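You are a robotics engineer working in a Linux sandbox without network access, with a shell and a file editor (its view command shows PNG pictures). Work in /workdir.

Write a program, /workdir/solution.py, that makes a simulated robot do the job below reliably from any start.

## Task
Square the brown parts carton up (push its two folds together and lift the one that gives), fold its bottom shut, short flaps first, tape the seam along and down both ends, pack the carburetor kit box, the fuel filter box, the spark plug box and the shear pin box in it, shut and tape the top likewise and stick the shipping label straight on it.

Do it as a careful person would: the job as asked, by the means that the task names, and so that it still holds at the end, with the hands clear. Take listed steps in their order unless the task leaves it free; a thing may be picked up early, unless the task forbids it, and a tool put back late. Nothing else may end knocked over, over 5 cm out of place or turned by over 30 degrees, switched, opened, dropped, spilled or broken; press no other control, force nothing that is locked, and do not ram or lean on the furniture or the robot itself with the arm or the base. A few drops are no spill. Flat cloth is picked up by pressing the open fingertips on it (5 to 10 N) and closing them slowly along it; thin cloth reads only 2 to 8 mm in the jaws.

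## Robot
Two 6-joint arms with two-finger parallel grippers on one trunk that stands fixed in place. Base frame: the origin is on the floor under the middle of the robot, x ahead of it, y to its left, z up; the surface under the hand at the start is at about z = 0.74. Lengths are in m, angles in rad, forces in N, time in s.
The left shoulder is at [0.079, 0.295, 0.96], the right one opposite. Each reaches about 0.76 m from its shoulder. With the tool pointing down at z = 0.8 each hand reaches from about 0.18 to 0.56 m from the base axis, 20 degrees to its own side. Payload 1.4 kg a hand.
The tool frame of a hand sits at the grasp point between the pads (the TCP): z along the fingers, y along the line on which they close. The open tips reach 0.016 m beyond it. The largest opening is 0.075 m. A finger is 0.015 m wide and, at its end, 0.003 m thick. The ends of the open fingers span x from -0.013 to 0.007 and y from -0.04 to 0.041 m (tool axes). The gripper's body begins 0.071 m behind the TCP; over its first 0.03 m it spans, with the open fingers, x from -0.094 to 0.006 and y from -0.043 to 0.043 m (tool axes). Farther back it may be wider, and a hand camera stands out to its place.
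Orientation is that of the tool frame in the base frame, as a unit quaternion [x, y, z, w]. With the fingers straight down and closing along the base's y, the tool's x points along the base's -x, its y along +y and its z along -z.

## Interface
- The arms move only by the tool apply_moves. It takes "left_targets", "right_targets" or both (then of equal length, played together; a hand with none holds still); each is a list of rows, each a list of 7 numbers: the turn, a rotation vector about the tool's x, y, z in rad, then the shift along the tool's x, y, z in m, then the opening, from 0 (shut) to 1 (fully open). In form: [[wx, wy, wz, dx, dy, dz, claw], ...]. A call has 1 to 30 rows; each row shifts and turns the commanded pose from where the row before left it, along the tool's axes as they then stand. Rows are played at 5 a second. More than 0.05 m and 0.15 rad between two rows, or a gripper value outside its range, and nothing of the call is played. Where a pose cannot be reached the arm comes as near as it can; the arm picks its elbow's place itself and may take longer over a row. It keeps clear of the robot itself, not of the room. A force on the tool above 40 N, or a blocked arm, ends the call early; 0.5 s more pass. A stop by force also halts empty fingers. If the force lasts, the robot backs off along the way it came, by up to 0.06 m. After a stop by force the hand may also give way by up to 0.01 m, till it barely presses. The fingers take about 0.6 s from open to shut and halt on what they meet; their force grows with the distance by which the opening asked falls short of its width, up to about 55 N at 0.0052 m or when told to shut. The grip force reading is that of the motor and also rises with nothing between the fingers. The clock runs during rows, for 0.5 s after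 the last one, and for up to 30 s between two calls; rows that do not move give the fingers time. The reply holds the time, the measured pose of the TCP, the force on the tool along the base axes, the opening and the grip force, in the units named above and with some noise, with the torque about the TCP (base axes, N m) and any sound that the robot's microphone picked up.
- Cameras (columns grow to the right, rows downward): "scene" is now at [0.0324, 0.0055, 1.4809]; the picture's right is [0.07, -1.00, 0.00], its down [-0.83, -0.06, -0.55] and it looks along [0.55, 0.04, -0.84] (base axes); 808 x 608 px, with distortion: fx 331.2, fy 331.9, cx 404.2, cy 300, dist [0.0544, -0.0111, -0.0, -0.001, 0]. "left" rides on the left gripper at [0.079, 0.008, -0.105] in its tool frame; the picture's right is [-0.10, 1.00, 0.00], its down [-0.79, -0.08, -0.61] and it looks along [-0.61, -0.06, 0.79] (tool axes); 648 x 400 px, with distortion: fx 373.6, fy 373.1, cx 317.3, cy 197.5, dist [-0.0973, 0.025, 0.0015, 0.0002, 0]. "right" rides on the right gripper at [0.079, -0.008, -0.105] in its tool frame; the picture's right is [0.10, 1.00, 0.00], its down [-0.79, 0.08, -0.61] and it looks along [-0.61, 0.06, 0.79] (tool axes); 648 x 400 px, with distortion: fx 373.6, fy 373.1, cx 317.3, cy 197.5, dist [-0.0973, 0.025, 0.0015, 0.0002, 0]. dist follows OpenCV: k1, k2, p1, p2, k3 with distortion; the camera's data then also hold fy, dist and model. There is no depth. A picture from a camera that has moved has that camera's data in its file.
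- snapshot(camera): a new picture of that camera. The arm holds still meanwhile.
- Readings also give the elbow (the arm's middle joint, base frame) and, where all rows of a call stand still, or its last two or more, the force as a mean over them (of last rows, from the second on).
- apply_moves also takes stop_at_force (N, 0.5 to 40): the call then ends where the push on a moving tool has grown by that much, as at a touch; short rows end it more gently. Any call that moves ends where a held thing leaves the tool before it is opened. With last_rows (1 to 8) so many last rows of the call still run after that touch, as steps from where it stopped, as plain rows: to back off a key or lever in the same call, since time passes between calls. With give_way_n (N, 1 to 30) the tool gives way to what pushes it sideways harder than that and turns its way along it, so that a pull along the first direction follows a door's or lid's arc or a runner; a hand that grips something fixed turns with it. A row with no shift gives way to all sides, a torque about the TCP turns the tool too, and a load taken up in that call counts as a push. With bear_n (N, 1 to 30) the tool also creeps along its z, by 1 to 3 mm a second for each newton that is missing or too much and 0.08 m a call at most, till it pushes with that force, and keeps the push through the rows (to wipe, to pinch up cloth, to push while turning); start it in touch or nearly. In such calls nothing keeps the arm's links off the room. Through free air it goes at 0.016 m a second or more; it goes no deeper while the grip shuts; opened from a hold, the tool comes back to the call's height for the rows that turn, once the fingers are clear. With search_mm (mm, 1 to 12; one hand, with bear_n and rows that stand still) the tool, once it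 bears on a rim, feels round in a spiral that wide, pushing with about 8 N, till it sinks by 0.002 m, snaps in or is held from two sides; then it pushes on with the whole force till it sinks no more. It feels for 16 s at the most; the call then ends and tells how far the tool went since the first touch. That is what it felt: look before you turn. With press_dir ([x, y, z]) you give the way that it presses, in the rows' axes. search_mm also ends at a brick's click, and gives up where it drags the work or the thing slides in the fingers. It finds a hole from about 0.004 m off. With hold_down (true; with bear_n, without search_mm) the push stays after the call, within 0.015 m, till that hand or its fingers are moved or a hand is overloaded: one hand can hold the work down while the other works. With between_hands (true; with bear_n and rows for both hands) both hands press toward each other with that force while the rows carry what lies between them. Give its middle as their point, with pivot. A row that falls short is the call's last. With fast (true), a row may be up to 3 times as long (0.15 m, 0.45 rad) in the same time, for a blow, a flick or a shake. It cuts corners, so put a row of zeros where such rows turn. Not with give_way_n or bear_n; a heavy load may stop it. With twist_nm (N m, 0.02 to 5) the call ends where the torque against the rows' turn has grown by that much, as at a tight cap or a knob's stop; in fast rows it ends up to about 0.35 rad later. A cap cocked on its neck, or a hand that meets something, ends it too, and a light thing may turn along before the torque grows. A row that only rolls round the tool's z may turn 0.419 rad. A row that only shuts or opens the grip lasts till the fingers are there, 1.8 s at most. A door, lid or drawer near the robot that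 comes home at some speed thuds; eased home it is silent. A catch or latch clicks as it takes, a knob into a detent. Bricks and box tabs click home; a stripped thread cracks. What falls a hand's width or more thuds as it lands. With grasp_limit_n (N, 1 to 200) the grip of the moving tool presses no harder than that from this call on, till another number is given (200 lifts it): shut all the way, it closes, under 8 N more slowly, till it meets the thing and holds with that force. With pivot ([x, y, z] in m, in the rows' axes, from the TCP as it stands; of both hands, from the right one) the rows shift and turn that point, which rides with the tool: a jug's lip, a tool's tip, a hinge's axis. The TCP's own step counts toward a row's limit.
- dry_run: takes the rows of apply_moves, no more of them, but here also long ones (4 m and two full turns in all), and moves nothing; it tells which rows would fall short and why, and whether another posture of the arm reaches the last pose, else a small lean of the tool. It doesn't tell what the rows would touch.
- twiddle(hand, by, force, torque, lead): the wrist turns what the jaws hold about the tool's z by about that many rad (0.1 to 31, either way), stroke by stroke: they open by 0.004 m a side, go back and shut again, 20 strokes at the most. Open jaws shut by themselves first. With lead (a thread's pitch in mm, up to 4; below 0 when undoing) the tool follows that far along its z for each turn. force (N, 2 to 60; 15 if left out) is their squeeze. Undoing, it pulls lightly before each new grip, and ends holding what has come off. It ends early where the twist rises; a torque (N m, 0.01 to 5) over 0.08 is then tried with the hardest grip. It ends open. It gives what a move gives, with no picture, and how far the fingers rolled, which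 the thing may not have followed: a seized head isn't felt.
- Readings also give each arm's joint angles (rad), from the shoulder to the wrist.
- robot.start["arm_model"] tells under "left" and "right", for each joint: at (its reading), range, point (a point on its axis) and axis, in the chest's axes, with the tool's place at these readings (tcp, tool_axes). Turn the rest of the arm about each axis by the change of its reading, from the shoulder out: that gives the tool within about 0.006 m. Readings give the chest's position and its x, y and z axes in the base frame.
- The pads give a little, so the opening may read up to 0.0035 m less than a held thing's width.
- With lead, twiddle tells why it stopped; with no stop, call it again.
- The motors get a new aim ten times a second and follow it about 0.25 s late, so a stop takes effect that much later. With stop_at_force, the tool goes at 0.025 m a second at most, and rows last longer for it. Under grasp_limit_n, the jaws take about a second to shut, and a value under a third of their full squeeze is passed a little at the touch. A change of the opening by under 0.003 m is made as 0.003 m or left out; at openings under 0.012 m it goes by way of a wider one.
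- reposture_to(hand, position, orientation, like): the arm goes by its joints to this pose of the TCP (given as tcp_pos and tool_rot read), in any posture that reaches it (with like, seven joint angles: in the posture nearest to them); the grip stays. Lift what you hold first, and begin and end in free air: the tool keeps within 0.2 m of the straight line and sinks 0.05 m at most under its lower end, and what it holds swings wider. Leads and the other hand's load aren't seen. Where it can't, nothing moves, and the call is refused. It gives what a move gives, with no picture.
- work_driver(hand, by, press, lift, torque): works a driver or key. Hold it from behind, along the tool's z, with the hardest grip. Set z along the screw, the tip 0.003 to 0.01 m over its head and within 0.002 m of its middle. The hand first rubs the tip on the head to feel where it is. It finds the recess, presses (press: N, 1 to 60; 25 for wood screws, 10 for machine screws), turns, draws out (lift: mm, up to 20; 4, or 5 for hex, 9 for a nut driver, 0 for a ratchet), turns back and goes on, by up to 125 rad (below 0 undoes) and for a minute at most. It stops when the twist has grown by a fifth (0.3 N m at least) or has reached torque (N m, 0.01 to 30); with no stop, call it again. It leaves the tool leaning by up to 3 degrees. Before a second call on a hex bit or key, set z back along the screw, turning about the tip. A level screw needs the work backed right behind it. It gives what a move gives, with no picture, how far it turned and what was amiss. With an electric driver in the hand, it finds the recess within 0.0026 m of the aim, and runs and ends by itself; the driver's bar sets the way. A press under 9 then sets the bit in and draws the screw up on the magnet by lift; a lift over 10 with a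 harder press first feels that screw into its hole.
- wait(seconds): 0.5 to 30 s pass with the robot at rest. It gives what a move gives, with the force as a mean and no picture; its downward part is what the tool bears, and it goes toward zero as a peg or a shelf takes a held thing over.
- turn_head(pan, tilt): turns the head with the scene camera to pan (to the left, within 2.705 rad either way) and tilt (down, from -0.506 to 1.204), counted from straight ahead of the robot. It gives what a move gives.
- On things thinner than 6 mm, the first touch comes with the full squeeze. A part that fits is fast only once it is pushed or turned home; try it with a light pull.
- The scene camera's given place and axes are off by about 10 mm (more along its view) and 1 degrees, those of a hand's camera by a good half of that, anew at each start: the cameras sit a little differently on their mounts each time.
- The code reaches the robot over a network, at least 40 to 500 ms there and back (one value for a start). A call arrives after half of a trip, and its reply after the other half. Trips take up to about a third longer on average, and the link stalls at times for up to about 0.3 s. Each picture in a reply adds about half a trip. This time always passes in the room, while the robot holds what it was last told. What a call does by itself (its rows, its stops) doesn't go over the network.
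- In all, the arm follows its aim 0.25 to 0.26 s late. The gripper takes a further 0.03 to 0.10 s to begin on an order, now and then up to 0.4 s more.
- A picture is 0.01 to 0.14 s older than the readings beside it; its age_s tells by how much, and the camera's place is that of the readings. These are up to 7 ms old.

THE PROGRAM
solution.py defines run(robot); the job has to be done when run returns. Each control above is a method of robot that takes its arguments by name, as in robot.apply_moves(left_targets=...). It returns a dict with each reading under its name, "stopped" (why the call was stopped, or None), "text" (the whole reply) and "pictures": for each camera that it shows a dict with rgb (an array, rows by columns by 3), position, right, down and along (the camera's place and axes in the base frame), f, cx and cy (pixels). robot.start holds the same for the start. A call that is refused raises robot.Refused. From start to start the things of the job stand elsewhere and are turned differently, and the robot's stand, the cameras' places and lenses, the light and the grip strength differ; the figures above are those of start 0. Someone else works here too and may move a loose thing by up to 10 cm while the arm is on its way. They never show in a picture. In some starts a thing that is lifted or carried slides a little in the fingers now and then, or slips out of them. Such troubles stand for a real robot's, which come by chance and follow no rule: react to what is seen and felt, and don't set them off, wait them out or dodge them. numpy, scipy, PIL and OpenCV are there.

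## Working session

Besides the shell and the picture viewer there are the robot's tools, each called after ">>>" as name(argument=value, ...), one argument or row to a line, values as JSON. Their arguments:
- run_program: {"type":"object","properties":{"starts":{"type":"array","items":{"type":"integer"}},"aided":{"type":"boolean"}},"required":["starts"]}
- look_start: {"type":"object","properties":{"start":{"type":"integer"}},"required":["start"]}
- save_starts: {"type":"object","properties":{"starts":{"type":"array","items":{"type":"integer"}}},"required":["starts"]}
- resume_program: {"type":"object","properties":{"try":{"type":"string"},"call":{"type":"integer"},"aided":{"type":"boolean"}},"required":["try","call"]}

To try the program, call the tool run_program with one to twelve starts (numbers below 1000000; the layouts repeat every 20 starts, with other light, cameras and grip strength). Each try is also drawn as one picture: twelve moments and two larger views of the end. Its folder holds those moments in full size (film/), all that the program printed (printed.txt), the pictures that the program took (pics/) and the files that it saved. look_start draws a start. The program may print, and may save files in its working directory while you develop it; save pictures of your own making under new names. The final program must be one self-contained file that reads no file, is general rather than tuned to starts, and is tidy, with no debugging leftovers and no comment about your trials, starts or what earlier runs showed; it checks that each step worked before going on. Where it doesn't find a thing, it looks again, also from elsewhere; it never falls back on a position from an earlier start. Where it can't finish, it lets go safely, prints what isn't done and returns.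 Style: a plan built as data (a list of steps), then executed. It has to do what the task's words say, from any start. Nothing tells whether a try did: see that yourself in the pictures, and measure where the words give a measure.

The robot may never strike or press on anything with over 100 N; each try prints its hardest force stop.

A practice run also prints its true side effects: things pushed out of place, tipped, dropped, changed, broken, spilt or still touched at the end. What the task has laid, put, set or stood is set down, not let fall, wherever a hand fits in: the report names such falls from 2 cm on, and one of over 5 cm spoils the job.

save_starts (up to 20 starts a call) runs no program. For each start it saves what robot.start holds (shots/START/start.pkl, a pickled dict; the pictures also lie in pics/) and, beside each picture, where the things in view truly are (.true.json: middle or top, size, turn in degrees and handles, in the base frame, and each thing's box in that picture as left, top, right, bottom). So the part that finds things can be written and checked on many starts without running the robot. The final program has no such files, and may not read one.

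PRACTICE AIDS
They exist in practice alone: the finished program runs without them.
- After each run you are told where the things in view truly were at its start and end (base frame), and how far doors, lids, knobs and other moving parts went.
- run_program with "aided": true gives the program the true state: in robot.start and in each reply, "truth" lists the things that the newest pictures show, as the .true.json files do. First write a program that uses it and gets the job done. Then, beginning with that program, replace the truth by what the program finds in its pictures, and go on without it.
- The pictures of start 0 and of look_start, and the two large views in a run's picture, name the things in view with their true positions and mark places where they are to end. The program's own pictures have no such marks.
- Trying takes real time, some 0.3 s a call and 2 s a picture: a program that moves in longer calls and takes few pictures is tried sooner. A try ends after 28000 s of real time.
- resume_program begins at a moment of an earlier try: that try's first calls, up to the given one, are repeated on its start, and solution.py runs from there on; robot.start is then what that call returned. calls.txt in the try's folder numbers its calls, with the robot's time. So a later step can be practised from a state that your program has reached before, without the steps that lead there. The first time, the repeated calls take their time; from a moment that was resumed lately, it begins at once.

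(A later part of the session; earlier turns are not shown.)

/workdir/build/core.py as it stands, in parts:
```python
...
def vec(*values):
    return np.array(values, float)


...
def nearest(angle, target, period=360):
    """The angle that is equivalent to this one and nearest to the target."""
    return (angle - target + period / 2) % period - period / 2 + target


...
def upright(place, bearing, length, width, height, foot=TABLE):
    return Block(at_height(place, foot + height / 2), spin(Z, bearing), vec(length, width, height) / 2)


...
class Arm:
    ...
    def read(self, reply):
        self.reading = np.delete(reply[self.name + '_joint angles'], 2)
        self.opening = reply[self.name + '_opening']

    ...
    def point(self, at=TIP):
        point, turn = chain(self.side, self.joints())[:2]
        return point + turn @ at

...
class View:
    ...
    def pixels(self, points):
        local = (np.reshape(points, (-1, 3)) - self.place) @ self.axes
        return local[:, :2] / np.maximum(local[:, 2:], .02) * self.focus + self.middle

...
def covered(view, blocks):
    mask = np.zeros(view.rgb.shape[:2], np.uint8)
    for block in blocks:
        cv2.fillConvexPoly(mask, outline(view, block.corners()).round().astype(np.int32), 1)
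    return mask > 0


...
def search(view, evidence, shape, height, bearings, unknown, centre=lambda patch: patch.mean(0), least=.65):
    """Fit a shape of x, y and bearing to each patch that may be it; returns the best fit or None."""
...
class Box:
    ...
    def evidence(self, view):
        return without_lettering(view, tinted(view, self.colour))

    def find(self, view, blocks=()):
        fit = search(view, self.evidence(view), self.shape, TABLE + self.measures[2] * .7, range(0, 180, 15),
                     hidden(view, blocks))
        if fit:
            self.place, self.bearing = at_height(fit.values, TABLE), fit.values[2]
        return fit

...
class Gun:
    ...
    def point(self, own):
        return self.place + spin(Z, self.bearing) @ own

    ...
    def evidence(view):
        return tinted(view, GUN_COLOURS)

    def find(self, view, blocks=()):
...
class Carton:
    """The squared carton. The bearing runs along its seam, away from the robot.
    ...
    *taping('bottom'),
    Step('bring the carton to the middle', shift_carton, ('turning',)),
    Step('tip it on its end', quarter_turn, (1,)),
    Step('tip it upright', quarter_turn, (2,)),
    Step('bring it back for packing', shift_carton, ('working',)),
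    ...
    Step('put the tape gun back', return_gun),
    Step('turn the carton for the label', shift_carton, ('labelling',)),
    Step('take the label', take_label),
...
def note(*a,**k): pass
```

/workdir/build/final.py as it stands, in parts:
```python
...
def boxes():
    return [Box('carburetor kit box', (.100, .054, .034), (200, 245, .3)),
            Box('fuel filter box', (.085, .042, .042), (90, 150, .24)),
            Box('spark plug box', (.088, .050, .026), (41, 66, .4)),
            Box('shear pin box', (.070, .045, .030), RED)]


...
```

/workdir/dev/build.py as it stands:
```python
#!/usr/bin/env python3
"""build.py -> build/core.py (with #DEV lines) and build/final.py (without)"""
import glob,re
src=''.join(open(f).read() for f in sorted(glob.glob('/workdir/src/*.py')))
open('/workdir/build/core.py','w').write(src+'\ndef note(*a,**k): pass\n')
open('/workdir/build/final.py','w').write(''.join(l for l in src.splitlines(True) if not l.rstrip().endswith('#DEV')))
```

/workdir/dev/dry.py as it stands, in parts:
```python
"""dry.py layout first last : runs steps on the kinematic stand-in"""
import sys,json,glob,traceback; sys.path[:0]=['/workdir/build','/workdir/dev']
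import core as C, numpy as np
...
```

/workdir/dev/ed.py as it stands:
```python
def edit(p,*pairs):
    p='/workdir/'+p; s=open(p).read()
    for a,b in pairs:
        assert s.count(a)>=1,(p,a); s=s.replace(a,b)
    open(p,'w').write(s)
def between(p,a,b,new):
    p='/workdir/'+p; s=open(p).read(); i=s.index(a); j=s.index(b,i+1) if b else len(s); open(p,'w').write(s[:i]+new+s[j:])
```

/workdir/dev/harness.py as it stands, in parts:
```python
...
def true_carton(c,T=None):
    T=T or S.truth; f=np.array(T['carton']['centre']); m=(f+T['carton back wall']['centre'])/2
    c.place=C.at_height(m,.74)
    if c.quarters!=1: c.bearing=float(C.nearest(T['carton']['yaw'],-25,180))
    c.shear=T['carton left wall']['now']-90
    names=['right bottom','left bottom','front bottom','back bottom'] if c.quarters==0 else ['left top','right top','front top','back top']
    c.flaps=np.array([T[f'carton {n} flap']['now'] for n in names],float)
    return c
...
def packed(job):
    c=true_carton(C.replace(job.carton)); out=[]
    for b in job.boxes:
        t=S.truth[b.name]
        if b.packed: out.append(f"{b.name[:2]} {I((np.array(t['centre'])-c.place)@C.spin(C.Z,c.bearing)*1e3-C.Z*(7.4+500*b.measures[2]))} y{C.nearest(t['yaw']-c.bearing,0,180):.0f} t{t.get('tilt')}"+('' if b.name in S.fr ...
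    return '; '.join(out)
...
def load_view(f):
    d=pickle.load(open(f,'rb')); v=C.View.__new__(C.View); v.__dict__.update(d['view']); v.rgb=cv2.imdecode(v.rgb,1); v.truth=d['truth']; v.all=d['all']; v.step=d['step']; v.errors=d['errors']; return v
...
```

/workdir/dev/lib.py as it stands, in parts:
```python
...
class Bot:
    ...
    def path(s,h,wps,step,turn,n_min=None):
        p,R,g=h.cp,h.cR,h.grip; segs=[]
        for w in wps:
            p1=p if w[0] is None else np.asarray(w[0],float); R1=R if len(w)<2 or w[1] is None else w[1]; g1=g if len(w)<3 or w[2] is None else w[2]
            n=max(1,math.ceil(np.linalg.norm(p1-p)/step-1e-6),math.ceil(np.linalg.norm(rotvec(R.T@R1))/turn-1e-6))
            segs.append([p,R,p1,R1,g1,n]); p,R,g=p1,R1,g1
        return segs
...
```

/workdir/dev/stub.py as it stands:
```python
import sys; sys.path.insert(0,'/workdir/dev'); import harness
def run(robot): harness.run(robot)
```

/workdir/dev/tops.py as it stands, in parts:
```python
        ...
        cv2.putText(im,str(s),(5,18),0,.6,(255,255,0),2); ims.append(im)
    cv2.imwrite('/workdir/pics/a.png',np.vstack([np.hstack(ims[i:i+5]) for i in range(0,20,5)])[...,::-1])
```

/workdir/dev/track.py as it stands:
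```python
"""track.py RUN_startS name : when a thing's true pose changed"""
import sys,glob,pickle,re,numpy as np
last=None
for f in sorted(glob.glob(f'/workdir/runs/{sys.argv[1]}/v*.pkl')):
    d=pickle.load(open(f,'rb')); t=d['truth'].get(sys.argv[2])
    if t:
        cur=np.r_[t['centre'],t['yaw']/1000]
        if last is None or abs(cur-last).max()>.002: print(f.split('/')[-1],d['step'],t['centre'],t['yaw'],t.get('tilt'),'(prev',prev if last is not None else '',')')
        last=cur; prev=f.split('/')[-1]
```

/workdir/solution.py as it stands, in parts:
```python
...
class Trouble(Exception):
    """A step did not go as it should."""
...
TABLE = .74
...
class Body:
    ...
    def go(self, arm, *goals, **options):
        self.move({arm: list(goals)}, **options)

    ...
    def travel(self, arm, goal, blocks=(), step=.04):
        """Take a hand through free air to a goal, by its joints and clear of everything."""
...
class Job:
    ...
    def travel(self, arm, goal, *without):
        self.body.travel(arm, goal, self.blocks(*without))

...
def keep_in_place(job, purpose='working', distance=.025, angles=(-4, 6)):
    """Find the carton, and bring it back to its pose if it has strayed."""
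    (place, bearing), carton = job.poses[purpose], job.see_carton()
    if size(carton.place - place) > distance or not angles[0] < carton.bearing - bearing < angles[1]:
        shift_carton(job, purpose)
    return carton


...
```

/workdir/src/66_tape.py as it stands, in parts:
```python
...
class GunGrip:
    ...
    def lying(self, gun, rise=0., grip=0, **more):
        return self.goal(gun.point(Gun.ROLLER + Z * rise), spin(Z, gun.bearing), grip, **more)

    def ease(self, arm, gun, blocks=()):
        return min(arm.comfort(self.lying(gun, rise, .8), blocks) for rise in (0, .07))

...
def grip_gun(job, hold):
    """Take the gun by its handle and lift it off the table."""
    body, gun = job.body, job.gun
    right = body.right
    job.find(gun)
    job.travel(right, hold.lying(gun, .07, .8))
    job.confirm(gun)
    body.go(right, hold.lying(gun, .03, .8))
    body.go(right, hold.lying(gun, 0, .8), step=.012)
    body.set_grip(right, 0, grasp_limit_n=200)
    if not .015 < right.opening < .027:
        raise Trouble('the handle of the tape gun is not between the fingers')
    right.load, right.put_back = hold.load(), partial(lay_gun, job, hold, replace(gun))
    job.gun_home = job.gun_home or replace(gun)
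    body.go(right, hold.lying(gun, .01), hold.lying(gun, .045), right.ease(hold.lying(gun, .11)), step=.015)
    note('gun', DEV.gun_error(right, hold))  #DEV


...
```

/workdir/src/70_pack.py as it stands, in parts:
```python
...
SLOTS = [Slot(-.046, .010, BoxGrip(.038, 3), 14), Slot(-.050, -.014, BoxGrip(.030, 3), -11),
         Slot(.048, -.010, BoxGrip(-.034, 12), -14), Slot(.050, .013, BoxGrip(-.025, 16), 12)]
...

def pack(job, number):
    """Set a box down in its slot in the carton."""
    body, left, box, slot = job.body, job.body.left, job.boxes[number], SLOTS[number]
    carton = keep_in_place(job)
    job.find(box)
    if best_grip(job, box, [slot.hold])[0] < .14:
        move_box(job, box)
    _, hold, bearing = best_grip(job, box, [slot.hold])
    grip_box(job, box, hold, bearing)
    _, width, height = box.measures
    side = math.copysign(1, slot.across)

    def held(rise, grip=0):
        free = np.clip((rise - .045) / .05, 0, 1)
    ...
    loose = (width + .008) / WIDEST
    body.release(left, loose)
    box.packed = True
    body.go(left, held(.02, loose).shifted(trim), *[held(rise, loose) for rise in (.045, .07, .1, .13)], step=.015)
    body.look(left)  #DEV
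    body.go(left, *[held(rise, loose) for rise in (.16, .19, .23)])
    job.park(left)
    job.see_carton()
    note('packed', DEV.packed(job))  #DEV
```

>>> run_program(
  starts=[30,35],
)

```text
start 30: the program ran to its end; ended at 1388 s after 739 calls; force stops 0; side effects: none; picture: runs/099_start30/film.png
truly, at the start (base frame, m): brown parts carton middle [0.272, -0.085, 0.742], turned -78.0 degrees; carburetor kit box middle [0.481, 0.024, 0.757], turned 22.0 degrees; brown parts carton inside top [0.226, -0.094, 0.818], turned -78.0 degrees; fuel filter box middle [0.421, 0.347, 0.761], turned 62.0 degrees; spark plug box middle [0.3, 0.142, 0.753], turned -81.0 degrees; shear pin box middle [0.273, 0.265, 0.755], turned -81.0 degrees; shipping label middle [0.565, -0.389, 0.815], turned -80.0 degrees; brown parts carton left top flap middle [0.351, -0.037, 0.748], turned to 0.0 degrees (shut 90.0, open 0.0); brown parts carton left wall middle [0.266, -0.055, 0.748], turned to 2.0 degrees (shut 90.0, open 0.0); brown parts carton back wall middle [0.303, -0.231, 0.751], turned to 178.0 degrees (shut 90.0, open 0.0); brown parts carton front top flap middle [0.361, -0.066, 0.742], turned to 0.0 degrees (shut 90.0, open 0.0); brown parts carton back top flap middle [0.392, -0.213, 0.751], turned to 0.0 degrees (shut 90.0, open 0.0); brown parts carton back bottom flap middle [0.213, -0.25, 0.751], turned to 0.0 degrees (shut 90.0, open 0.0); brown parts carton front bottom flap middle [0.183, -0.104, 0.742], turned to 0.0 degrees (shut 90.0, open 0.0); brown parts carton left bottom flap middle [0.18, -0.073, 0.748], turned to 0.0 degrees (shut 90.0, open 0.0); red tape gun middle [0.328, -0.419, 0.769], turned -6.0 degrees
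truly, at the end (base frame, m): brown parts carton middle [0.431, 0.119, 0.795], turned 10.0 degrees; shear pin box middle [0.491, 0.086, 0.762], turned 10.0 degrees; shipping label middle [0.447, 0.079, 0.85], turned -81.0 degrees; red tape gun middle [0.314, -0.41, 0.769], turned -8.0 degrees; label feeder middle [0.591, -0.384, 0.777], turned -80.0 degrees
truly, parts that move: brown parts carton left top flap turns from 90 (shut) to 0 (open) degrees: 0 at the start, -67.1 to 135.2 on the way, 89.9 at the end; brown parts carton left wall turns from 90 (shut) to 0 (open) degrees: 2 at the start, 2 to 135 on the way, 88.3 at the end; brown parts carton back wall turns from 90 (shut) to 0 (open) degrees: 178 at the start, 45 to 178 on the way, 91.7 at the end; brown parts carton front top flap turns from 90 (shut) to 0 (open) degrees: 0 at the start, 0 to 90.3 on the way, 90.2 at the end; brown parts carton back top flap turns from 90 (shut) to 0 (open) degrees: 0 at the start, -1.5 to 90.3 on the way, 90.2 at the end; brown parts carton back bottom flap turns from 90 (shut) to 0 (open) degrees: 0 at the start, -77.5 to 90.3 on the way, 90 at the end; brown parts carton front bottom flap turns from 90 (shut) to 0 (open) degrees: 0 at the start, -1 to 90.3 on the way, 90 at the end; brown parts carton left bottom flap turns from 90 (shut) to 0 (open) degrees: 0 at the start, 0 to 150.8 on the way, 89.8 at the end
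The carton is packed, taped and labelled.

start 35: the program ran to its end; ended at 1248 s after 721 calls; force stops 0; side effects: none; picture: runs/099_start35/film.png
truly, at the start (base frame, m): brown parts carton middle [0.458, 0.03, 0.742], turned -116.0 degrees; carburetor kit box middle [0.443, 0.468, 0.757], turned -20.0 degrees; brown parts carton inside top [0.416, 0.051, 0.818], turned -116.0 degrees; fuel filter box middle [0.617, 0.147, 0.761], turned 27.0 degrees; spark plug box middle [0.519, 0.317, 0.753], turned 148.0 degrees; shear pin box middle [0.373, 0.285, 0.755], turned 50.0 degrees; shipping label middle [0.598, -0.238, 0.815], turned -91.0 degrees; red tape gun middle [0.437, -0.426, 0.769], turned -19.0 degrees; brown parts carton left bottom flap middle [0.393, 0.096, 0.748], turned to 0.0 degrees (shut 90.0, open 0.0); brown parts carton front bottom flap middle [0.377, 0.071, 0.742], turned to 0.0 degrees (shut 90.0, open 0.0); brown parts carton left wall middle [0.472, 0.057, 0.748], turned to 2.0 degrees (shut 90.0, open 0.0); brown parts carton right top flap middle [0.456, -0.17, 0.744], turned to -0.0 degrees (shut 90.0, open 0.0); brown parts carton right wall middle [0.378, -0.131, 0.744], turned to 2.0 degrees (shut 90.0, open 0.0); brown parts carton back bottom flap middle [0.31, -0.063, 0.751], turned to 0.0 degrees (shut 90.0, open 0.0); brown parts carton back top flap middle [0.473, -0.145, 0.751], turned to 0.0 degrees (shut 90.0, open 0.0); brown parts carton back wall middle [0.391, -0.104, 0.751], turned to 178.0 degrees (shut 90.0, open 0.0)
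truly, at the end (base frame, m): brown parts carton middle [0.414, 0.135, 0.795], turned 12.0 degrees; brown parts carton inside top [0.43, 0.06, 0.748], turned 12.0 degrees; shear pin box middle [0.476, 0.099, 0.762], turned 11.0 degrees; shipping label middle [0.427, 0.095, 0.85], turned -78.0 degrees; red tape gun middle [0.436, -0.427, 0.769], turned -20.0 degrees
truly, parts that move: brown parts carton left bottom flap turns from 90 (shut) to 0 (open) degrees: 0 at the start, 0 to 147.3 on the way, 89.8 at the end; brown parts carton front bottom flap turns from 90 (shut) to 0 (open) degrees: 0 at the start, 0 to 90.3 on the way, 90 at the end; brown parts carton left wall turns from 90 (shut) to 0 (open) degrees: 2 at the start, 2 to 135 on the way, 87.5 at the end; brown parts carton right top flap turns from 90 (shut) to 0 (open) degrees: -0 at the start, -0.4 to 148.5 on the way, 90 at the end; brown parts carton right wall turns from 90 (shut) to 0 (open) degrees: 2 at the start, 2 to 88.8 on the way, 87.5 at the end; brown parts carton back bottom flap turns from 90 (shut) to 0 (open) degrees: 0 at the start, -74.4 to 90.3 on the way, 90 at the end; brown parts carton back top flap turns from 90 (shut) to 0 (open) degrees: 0 at the start, -1 to 90.3 on the way, 90.2 at the end; brown parts carton back wall turns from 90 (shut) to 0 (open) degrees: 178 at the start, 45 to 178 on the way, 92.5 at the end
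The carton is packed, taped and labelled.
```

View /workdir/runs/099_start35/film.png

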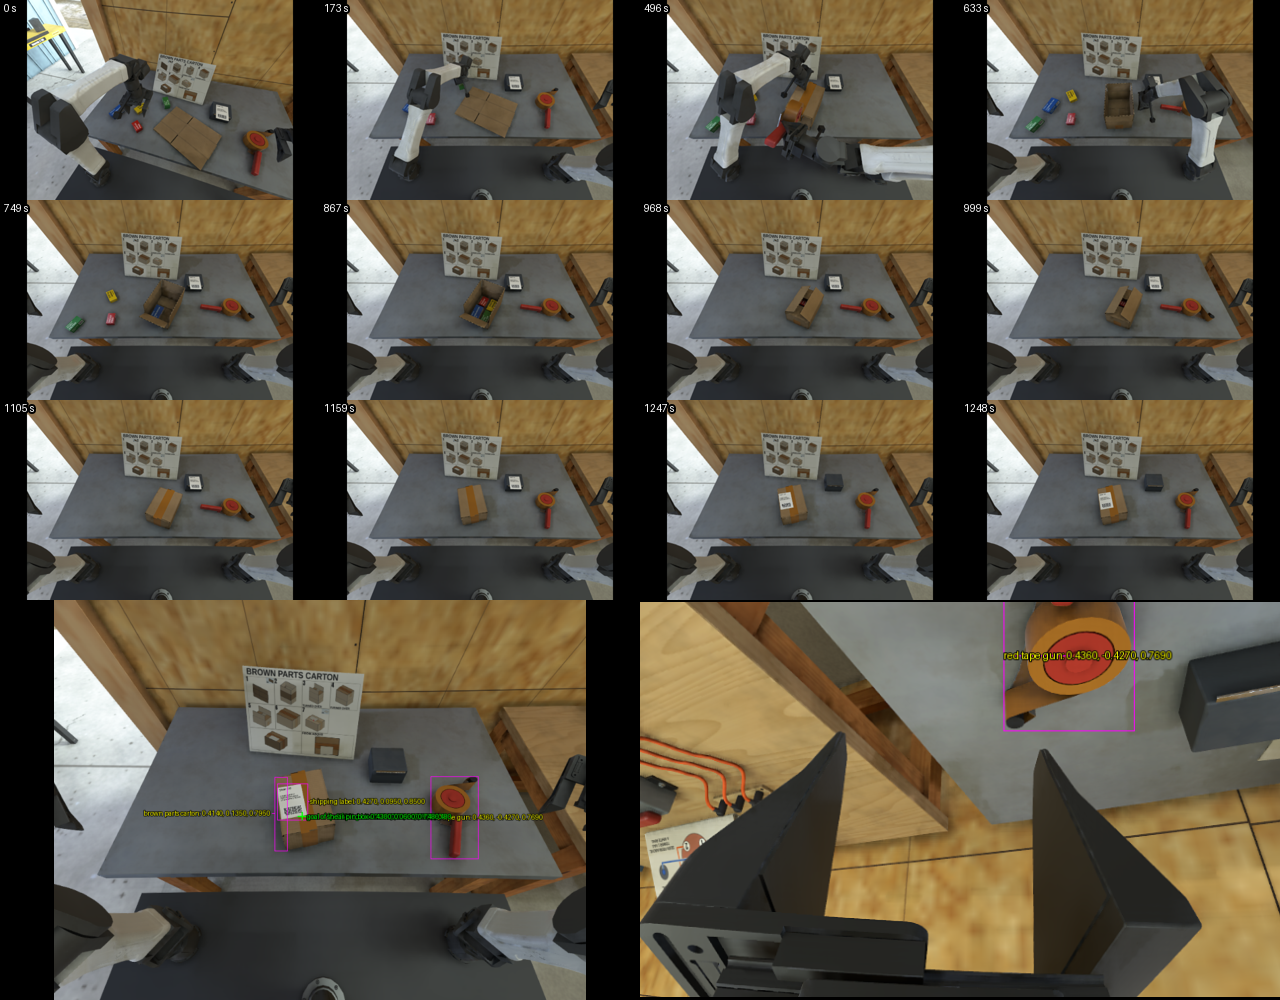

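```bash
cd /workdir; mkdir -p keep; cp build/final.py keep/final_099.py; cp -r src keep/src_099
ls runs/099_start35 runs/099_start35/film; ls runs/099_start35/pics | wc -l; df -h /workdir | tail -1; du -sh runs; cat dev/harness.py
```

```text
runs/099_start35:
calls.txt
film
film.png
pics
printed.txt
solution.py

runs/099_start35/film:
00_0s.png
01_173s.png
02_496s.png
03_633s.png
04_749s.png
05_867s.png
06_968s.png
07_999s.png
08_1105s.png
09_1159s.png
10_1247s.png
11_1248s.png
222
/dev/vda        252G   21G   61G  26% /
19G	runs
"""dev runner: logs every call, saves views with truth, checkpoints before each step"""
import sys,os,pickle,time,traceback,glob,shutil
import numpy as np, cv2
np.set_printoptions(precision=3,suppress=True,linewidth=200)
sys.path.insert(0,'/workdir/build')
import core as C
I=lambda v:','.join(str(int(round(x))) for x in v)
class S: n=0; truth={}; fresh={}; f=None; job=None; step=''; raw=[]; t=0
def log(*a): print(*a,file=S.f,flush=True)
def fmt(x):
    if isinstance(x,(tuple,list)): return '('+' '.join(map(fmt,x))+')'
    if isinstance(x,np.ndarray): return '['+(I(x.ravel()*1e3) if abs(x).max()<1.3 else ','.join(f'{v:.1f}' for v in x.ravel()))+']'
    if isinstance(x,float): return f'{x*1e3:.0f}m' if abs(x)<1 else f'{x:.1f}'
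    return str(x)
def note(*a): log('    '+' '.join(map(fmt,a)))
def cstr(T):
    out=[]
    for n,t in T.items():
        if n=='carton':
            c=np.array(t['centre'])
            if 'carton back wall' in T: c=(c+T['carton back wall']['centre'])/2
            out.append(f"C[{I(c*1e3)}]y{t['yaw']:.0f}t{t['tilt']}")
        elif 'now' in t and abs(t['now'])>1.5 and 'back wall' not in n and 'right wall' not in n: out.append(f"{''.join(w[0] for w in n.split()[1:])}{t['now']:.0f}")
    return ' '.join(sorted(out))
def take(r):
    if r.get('truth') is not None:
        S.fresh={t['name'].replace('brown parts ',''):t for t in r['truth']}; S.truth.update(S.fresh)
    S.t=r.get('t',S.t)
def true_carton(c,T=None):
    T=T or S.truth; f=np.array(T['carton']['centre']); m=(f+T['carton back wall']['centre'])/2
    c.place=C.at_height(m,.74)
    if c.quarters!=1: c.bearing=float(C.nearest(T['carton']['yaw'],-25,180))
    c.shear=T['carton left wall']['now']-90
    names=['right bottom','left bottom','front bottom','back bottom'] if c.quarters==0 else ['left top','right top','front top','back top']
    c.flaps=np.array([T[f'carton {n} flap']['now'] for n in names],float)
    return c
S.true_carton=true_carton
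def carton_error(c):
    try: t=true_carton(C.replace(c)); return 'err',(c.place-t.place)[:2],round(c.bearing-t.bearing),'true',I(t.flaps)
    except Exception: return '?'
S.carton_error=carton_error
def gun_pose(arm,hold):
    t=S.fresh.get('red tape gun')
    if not t: return None
    h=np.array(t['handles'][0]); d=np.array(t['centre'])-h; G=arm.turn()@hold.turn.T
    w=C.unit(G[:,2]-C.unit(d)*(G[:,2]@C.unit(d))); Gt=C.frame(w,d)@C.frame(C.Z,C.vec(.0937,.0177,0)).T
    return h+Gt@C.Gun.ROLLER,G
def gun_error(arm,hold):
    p=gun_pose(arm,hold); return p and (p[0]-arm.point(hold.own(C.Gun.ROLLER)))@p[1]
def true_roller(run):
    p=gun_pose(run.body.right,C.TAPING_GRIP); c=true_carton(C.replace(run.carton))
    return p and (p[0]-c.point(0,0,0))@C.spin(C.Z,c.bearing)
S.gun_error,S.true_roller=gun_error,true_roller
def box_error(b):
    t=S.truth[b.name]; return (b.place-t['centre'])[:2],round(C.nearest(b.bearing-t['yaw'],0,180))
def box_in_hand(a,b):
    t=S.truth[b.name]; return (np.array(t['centre'])-a.point())@a.turn(),'tilt',t.get('tilt'),'z',t['centre'][2],'' if b.name in S.fresh else 'stale'
def packed(job):
    c=true_carton(C.replace(job.carton)); out=[]
    for b in job.boxes:
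        t=S.truth[b.name]
        if b.packed: out.append(f"{b.name[:2]} {I((np.array(t['centre'])-c.place)@C.spin(C.Z,c.bearing)*1e3-C.Z*(7.4+500*b.measures[2]))} y{C.nearest(t['yaw']-c.bearing,0,180):.0f} t{t.get('tilt')}"+('' if b.name in S.fresh else '?'))
    return '; '.join(out)
S.box_error,S.box_in_hand,S.packed=box_error,box_in_hand,packed
def label(job):
    t=S.truth['shipping label']; c=true_carton(C.replace(job.carton))
    return 'true',(np.array(t['centre'])-c.point(0,0,0))@C.spin(C.Z,c.bearing),round(C.nearest(t['yaw']+90-c.bearing,0,180)),t.get('tilt'),'' if 'shipping label' in S.fresh else 'stale'
S.label=label
def auto(robot):
    """the checkpoint that a resumed run starts from"""
    r=robot.start; start=os.getcwd().rsplit('_',1)[1]; best=None
    if 't' in r and r['t']<.01: return None
    for f in glob.glob(f'/workdir/runs/*_{start}/marks.txt'):
        for l in open(f):
            ck,*v=l.split(); v=np.array(v,float); d=abs(v[0]-r['t'])*.002+np.abs(v[1:]-np.r_[r['left_tcp_pos'],r['right_tcp_pos']]).sum()
            if best is None or d<=best[0]: best=d,os.path.dirname(f)+'/'+ck
    return best[1]
def gaps(body,a):
    j=S.job; b=a.balls(); out=[]
    if j is None or any(x.place is None for x in (j.label,j.gun,*j.boxes)): return
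    things={'leaflet':j.leaflet}
    if 'label' not in S.step or 'turn' in S.step: things.update(feeder=j.label.feeder(),label=j.label.block())
    if 'gun' not in S.step and 'tape' not in S.step: things['gun']=j.gun.block()
    if 'box' not in S.step: things.update({x.name[:4]:x.block() for x in j.boxes if not x.packed})
    g={n:x.gap(b) for n,x in things.items() if x is not None}
    g['body']=C.body_gap(C.arm_balls(a.side,C.solve_joints(a.side,*a.aim),a.opening))+.004; g['LR']=C.ball_gap(b,body.other(a).balls())
    out=[f'{n}{v*1e3:.0f}' for n,v in g.items() if v<.008]
    if out: log('    GAP',a.name[0],*out)
def patch():
    call,look=C.Body.call,C.Body.look
    def mycall(s,name,**kw):
        S.n+=1; r=call(s,name,**kw); take(r)
        if name=='snapshot': return r
        arms=[a for a in s.arms if a.name+'_targets' in kw]
        std=('t:','left_','right_','chest','head pan','left joints allow','right joints allow','stops so far','stopped in')
        extra=' / '.join(l for l in r['text'].split('\n') if not l.startswith(std))
        def aim(a):
            p,R=a.aim
            for row in kw[a.name+'_targets']: p,R=p+R@row[3:6],R@C.from_rotvec(row[:3])
            return p,R
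        old={a:a.aim for a in arms}
        for a in arms: a.aim=aim(a)
        log(f'#{S.n}',*([name] if not arms else []),*[f"{a.name[0].upper()} {I(a.point()*1e3)} e{I((np.array(r[a.name+'_tcp_pos'])-a.aim[0])*1e3)} o{a.opening*1e3:.0f}" for a in arms],(r['stopped'] or '')[:90],extra[:160],'|',cstr(S.fresh))
        for a in arms: gaps(s,a)
        for a in arms: a.aim=old[a]
        return r
    def mylook(s,arm=None,*a,**k):
        v=look(s,arm,*a,**k); name=arm.name if arm else 'scene'; log(f'#{S.n} look {name} |',cstr(S.fresh))
        v.n=S.n; d=dict(v.__dict__); d['rgb']=cv2.imencode('.png',v.rgb)[1]
        pickle.dump(dict(view=d,truth=dict(S.fresh),all=dict(S.truth),step=S.step,errors=s.errors),open(f'v{S.n:03d}_{name}.pkl','wb'))
        return v
    C.Body.call,C.Body.look,C.note=mycall,mylook,note; C.DEV=S
def load_view(f):
    d=pickle.load(open(f,'rb')); v=C.View.__new__(C.View); v.__dict__.update(d['view']); v.rgb=cv2.imdecode(v.rgb,1); v.truth=d['truth']; v.all=d['all']; v.step=d['step']; v.errors=d['errors']; return v
def trouble(e):
    log('TROUBLE',S.k,repr(e)[:230]); log('  @',' < '.join(f'{f.name}:{f.lineno}' for f in traceback.extract_tb(e.__traceback__)[::-1][:5]))
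    try: S.job.body.look()
    except Exception: pass
    if S.strict: raise RuntimeError('stop at trouble')
S.trouble=trouble
def run(robot,resume=None,stop=None,plan=None,after=None,strict=False,first=None):
    """resume: checkpoint file; stop: index of the first step that is not run"""
    C.print=lambda *a:log('  print:',' '.join(a)[:120])
    S.f=open('log.txt','a'); patch(); take(robot.start); k=0; S.strict=strict
    if plan: C.PLAN=plan
    shutil.copy('/workdir/build/core.py','core_used.py')
    resume=resume or auto(robot)
    if resume:
        job,k,S.n,T=pickle.load(open(resume,'rb')); S.truth={**T,**S.truth}; job.body.robot=robot
        for n,x in vars(C.Job(job.body)).items(): vars(job).setdefault(n,x)
        for a in job.body.arms:
            for n,x in vars(C.Arm(a.name,a.side)).items(): vars(a).setdefault(n,x)
            if isinstance(a.load,np.ndarray): a.load=C.TAPING_GRIP.load()
        old=[a.point() for a in job.body.arms]
        if 'left_tcp_pos' in robot.start:
            for a in job.body.arms: a.read(robot.start)
        log('resumed',resume,S.n,[I((a.point()-p)*1e3) for a,p in zip(job.body.arms,old)],'|',cstr(S.fresh))
    else: job=C.Job(C.Body(robot))
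    if first is not None: k=first
    S.job=job; t0=time.time(); end='done'; troubles=C.Counter(); fresh=True
    while True:
        if not fresh: r=job.body.call('wait',seconds=.5); print(f'ck{k:02d}_{S.n}.pkl',r['t'],*r['left_tcp_pos'],*r['right_tcp_pos'],file=open('marks.txt','a'))
        fresh=False; job.view=None; job.body.robot=None; pickle.dump((job,k,S.n,S.truth),open(f'ck{k:02d}_{S.n}.pkl','wb')); job.body.robot=robot
        if k==len(C.PLAN) or (stop is not None and k>=stop): break
        S.k=k; S.step=C.PLAN[k].what; log(f'== {k} {S.step} (call {S.n}, t {S.t:.0f})')
        try: k=C.carry_out(job,k,troubles)
        except Exception as e:
            end=f'FAIL {k} {e!r}'; log(end); log('  @',' < '.join(f'{f.name}:{f.lineno}' for f in traceback.extract_tb(e.__traceback__)[::-1][:5])); break
        if k is None: end=f'FAIL {S.k}'; break
    try:
        if after and end=='done': after(job)
    except Exception as e: end=f'FAIL after: {e!r}'; log(end); log('  @',' < '.join(f'{f.name}:{f.lineno}' for f in traceback.extract_tb(e.__traceback__)[::-1][:5]))
    try: job.body.look(); job.body.call('turn_head',pan=2.6,tilt=-.5)
    except Exception: pass
    log('END',end,f't {S.t:.0f} real {time.time()-t0:.0f}')
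```

```bash
cd /workdir; cat > /tmp/tails.py <<'EOF'
import sys,glob,re; sys.path.insert(0,'/workdir/dev')
import harness as H, numpy as np, cv2
C=H.C
rows=[]
for run in sys.argv[1:]:
    tiles=[]
    fs=sorted(glob.glob(f'/workdir/runs/{run}/v*_scene.pkl'))
    vs=[(f,H.load_view(f)) for f in fs if int(re.search(r'v(\d+)_',f).group(1))>280]
    for step,q,far in (('bring the carton to the middle',0,False),('tip it upright',2,True),('turn the carton for the label',2,False)):
        v=[v for f,v in vs if v.step==step][-1]
        c=C.Carton(C.vec(0,0,0),0,np.zeros(4),q); c=H.true_carton(c,v.all)
        # refit to the picture
        c.flaps=np.full(4,90.) if not far else np.zeros(4); c.bearing=float(C.nearest(c.bearing,0,180)); c.shear=0; c.find(v)
        aa,uu=np.meshgrid(np.arange(.08,-.08,-.0008),np.arange(.01,-.125,-.0008))
        P=c.point(-.1087,0,0)+aa[...,None]*c.across+uu[...,None]*C.Z
        px=v.pixels(P.reshape(-1,3)).reshape(*aa.shape,2).astype(np.float32)
        im=cv2.remap(v.rgb,px,None,cv2.INTER_CUBIC); im=np.clip(im*1.3,0,255).astype(np.uint8)
        for k in range(0,12):
            y=int((.01+k*.01)/.0008); cv2.line(im,(0,y),(14 if k%5==0 else 7,y),(0,255,0),1)
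        cv2.putText(im,run[-7:],(20,12),0,.4,(255,255,0)); tiles.append(im)
    rows.append(np.vstack(tiles))
cv2.imwrite('/workdir/pics/a.png',np.hstack(rows)[...,::-1])
EOF
python3 /tmp/tails.py 096_start15 096_start1 096_start13 097_start3 097_start8 097_start19
```

```text
(no output)
```

View /workdir/pics/a.png

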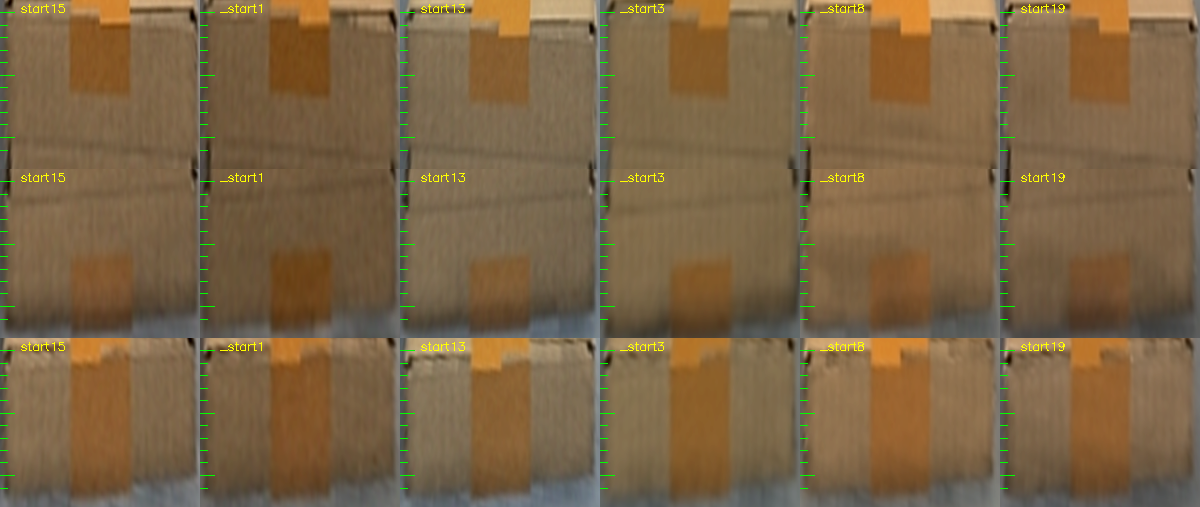

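```bash
cd /workdir; cat > /tmp/inb.py <<'EOF'
import sys,glob,re; sys.path.insert(0,'/workdir/dev')
import harness as H, numpy as np, cv2, pickle
C=H.C
for d in sorted(glob.glob('/workdir/runs/09[67]_*')):
    log=open(d+'/log.txt').read().split('\n'); out=[]
    ns=[];n=0;step=''
    for i,l in enumerate(log):
        m=re.match(r'#(\d+)',l); n=int(m.group(1)) if m else n
        if l.startswith('== '): step=l
        m=re.match(r'\s+carton \[(.*?)\] (\S+) ',l)
        if m and (log[i+1].startswith('    packed') or ('spread the near' in step and log[i+1].startswith('#') and 'wait' in log[i+1])): ns.append((n,eval(m.group(1)),float(m.group(2).rstrip('m'))))
    for n,p,b in ns:
        v=H.load_view(f'{d}/v{n:03d}_scene.pkl')
        mouth=C.upright(np.array(p)/1e3,b,.21,.15,0,C.TABLE+.11)
        out.append(','.join(str(int((C.covered(v,[mouth])&(x.evidence(v)>0)).sum())) for x in C.boxes()))
    print(d[-11:],' | '.join(out))
EOF
python3 /tmp/inb.py; dev/py dev/track.py 097_start12 "red tape gun" | tail -12
```

```text
/096_start1 0,0,1,0 | 732,0,0,0 | 728,503,31,0 | 727,506,647,0 | 737,508,669,498
096_start10 
096_start11 0,0,0,0 | 840,0,0,0 | 834,427,49,0 | 815,424,660,0 | 818,412,653,505
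096_start13 0,0,0,0 | 1047,0,0,0 | 1034,735,31,0 | 1037,719,1022,0 | 1040,713,1033,735
096_start14 0,0,1,0 | 905,0,0,0 | 907,561,76,0 | 897,535,798,0 | 878,509,791,584
096_start15 0,0,0,0 | 901,0,0,0 | 892,590,32,0 | 871,595,786,0 | 870,594,757,618
096_start18 0,0,0,0 | 670,0,0,0 | 656,431,30,0 | 666,418,526,0 | 663,428,549,412
/096_start2 0,0,0,0 | 1041,0,0,0 | 1037,636,57,0 | 1022,601,908,0 | 1035,603,920,728
/096_start4 0,0,0,0 | 699,0,0,0 | 698,491,49,0 | 701,479,668,0 | 705,475,689,465
/096_start5 0,0,0,0 | 922,0,0,0 | 929,546,52,0 | 911,521,933,0 | 917,521,951,596
/096_start8 0,0,0,0 | 932,0,0,0 | 915,630,33,0 | 917,616,961,0 | 935,622,947,635
/096_start9 0,0,0,0 | 634,0,0,0 | 633,429,42,0 | 642,414,648,0 | 642,418,648,465
097_start10 0,0,0,0 | 1114,0,0,0 | 1115,545,82,0 | 1123,528,850,0 | 1079,543,855,652
097_start12 0,0,1,0 | 742,0,0,0 | 748,372,60,0 | 747,360,722,0 | 744,375,721,492
097_start15 
097_start19 0,0,0,0 | 872,0,0,0 | 867,540,62,0 | 869,543,906,0 | 864,545,913,561
/097_start3 0,0,0,0 | 673,0,0,0 | 672,385,35,0 | 664,390,524,0 | 666,390,550,428
/097_start4 0,0,0,0 | 695,0,0,0 | 683,455,65,0 | 675,442,641,0 | 691,450,650,464
/097_start6 
/097_start8 0,0,1,0 | 990,0,0,0 | 991,639,50,0 | 968,617,969,0 | 982,619,964,625
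v281_scene.pkl tape the bottom [0.497, -0.071, 1.085] -19.0 90 (prev v264_scene.pkl )
v290_scene.pkl tape the bottom [0.245, 0.023, 1.066] -21.0 89 (prev v281_scene.pkl )
v309_scene.pkl tape the bottom [0.237, 0.023, 1.133] -20.0 91 (prev v290_scene.pkl )
v318_scene.pkl check the bottom tape [0.385, -0.592, 0.769] -133.0 0 (prev v309_scene.pkl )
v651_scene.pkl tape the top [0.37, -0.582, 0.869] -130.0 1 (prev v637_scene.pkl )
v668_scene.pkl tape the top [0.506, -0.089, 1.011] -29.0 89 (prev v651_scene.pkl )
v677_scene.pkl tape the top [0.263, 0.038, 0.992] -28.0 90 (prev v668_scene.pkl )
v698_scene.pkl tape the top [0.259, 0.04, 1.052] -27.0 90 (prev v677_scene.pkl )
v707_scene.pkl check the top tape [0.385, -0.59, 0.769] -133.0 0 (prev v698_scene.pkl )
v715_scene.pkl put the tape gun back [0.388, -0.585, 0.773] -141.0 6 (prev v711_scene.pkl )
v721_scene.pkl put the tape gun back [0.387, -0.584, 0.769] -144.0 0 (prev v715_scene.pkl )
v734_scene.pkl put the tape gun back [0.334, -0.509, 0.769] 8.0 0 (prev v723_scene.pkl )
```

```bash
cd /workdir; dev/py <<'EOF'
from ed import *
edit('src/70_pack.py',
('''def pack(job, number):
    """Set a box down in its slot in the carton."""
    body, left, box, slot = job.body, job.body.left, job.boxes[number], SLOTS[number]
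    carton = keep_in_place(job)
    job.find(box)
''','''def seen_packed(job, box):
    """Whether the head's last picture shows the box through the carton's mouth."""
    mouth = upright(job.carton.place, job.carton.bearing, Carton.LENGTH, Carton.WIDTH, 0, TABLE + Carton.HEIGHT)
    box.packed = (covered(job.view, [mouth]) & (box.evidence(job.view) > 0)).sum() > 200
    return box.packed


def pack(job, number):
    """Set a box down in its slot in the carton."""
    body, left, box, slot = job.body, job.body.left, job.boxes[number], SLOTS[number]
    carton = keep_in_place(job)
    if seen_packed(job, box):
        return
    job.find(box)
'''),
('''    note('packed', DEV.packed(job))  #DEV
''','''    note('packed', DEV.packed(job))  #DEV
    if not seen_packed(job, box):
        raise Trouble(f'the {box.name} is not in the carton')
'''))
edit('src/66_tape.py',
("self.lying(gun, rise, .8), blocks)","self.lying(gun, rise, 1), blocks)"),
("job.travel(right, hold.lying(gun, .07, .8))","job.travel(right, hold.lying(gun, .07, 1))"),
("""    body.go(right, hold.lying(gun, .03, .8))
    body.go(right, hold.lying(gun, 0, .8), step=.012)
""","""    body.go(right, hold.lying(gun, .03, 1))
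    body.go(right, hold.lying(gun, 0, 1), step=.012)
"""))
EOF
python3 dev/build.py; cp dev/stub.py solution.py
for s in $(seq 0 19); do f=$(ls runs/09[0-7]_start$s/log.txt | tail -1); echo "$s $(grep -m1 '    table' $f) $(grep 'find tape gun (' $f | head -1 | cut -c18-45) $(grep -m1 'find shipping label (' $f | cut -c24-48)"; done
```

```text
0     table [180,-25,740] 0m  ([281,-378,769] -5.8 82 100  ([-24,-523,815] -88.8 93
1     table [280,-70,740] 0m  ([398,-459,769] 2.9 86 100)  ([643,-303,815] 627m 94 
2     table [186,-121,740] 1.0  ([343,-420,769] -1.3 84 100  ([660,-309,815] -4.3 97 
3     table [130,-25,740] 0m  ([257,-403,769] -5.7 86 100  ([504,-216,815] -15.0 97
4     table [225,-20,740] 0m  ([330,-362,769] 634m 84 100  ([661,-235,815] -1.9 93 
5     table [230,-115,740] 0m  ([342,-501,769] 2.3 87 100)  ([589,-348,815] -168m 97
6     table [107,-88,740] -46.0  ([-31,-530,769] -36.6 90 63  ([210,-479,815] -57.9 99
7     table [280,-160,740] 0m  ([453,-581,769] 2.7 86 100)  ([699,-400,815] 22.1 94 
8     table [225,-55,740] 0m  ([343,-445,769] 2.7 86 100)  ([588,-290,815] 466m 95 
9     table [190,-115,740] 0m  ([309,-531,769] -5.7 86 100  ([603,-355,815] -2.8 93 
10     table [130,-165,740] 0m  ([234,-418,769] -5.6 86 98)  ([556,-381,815] 10.0 98 
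11     table [135,-120,740] 0m  ([285,-381,769] 1.7 86 100)  ([584,-309,815] -10.2 94
12     table [135,-125,740] 0m  ([256,-533,769] 5.5 86 100)  ([385,-344,815] -816m 93
13     table [189,-16,740] 1.0  ([300,-395,769] 2.4 85 100)  ([543,-242,815] 394m 97 
14     table [130,-70,740] 0m  ([243,-454,769] 1.8 86 100)  ([506,-275,815] 11.0 94 
15     table [240,-39,740] -2.0  ([341,-434,769] -21.0 86 10  ([592,-265,815] -3.1 98 
16     table [134,-78,740] -1.0  ([230,-457,769] -72m 85 96)  ([481,-313,815] -1.3 94 
17     table [139,-22,740] 1.0  ([287,-410,769] -22.1 84 10  ([496,-228,815] -5.0 96 
18     table [228,34,740] 1.0  ([353,-327,769] -22.2 82 10  ([692,-168,815] -19.0 97
19     table [190,-115,740] 0m  ([277,-446,769] 3.4 86 100)  ([581,-326,815] 10.8 95 
```

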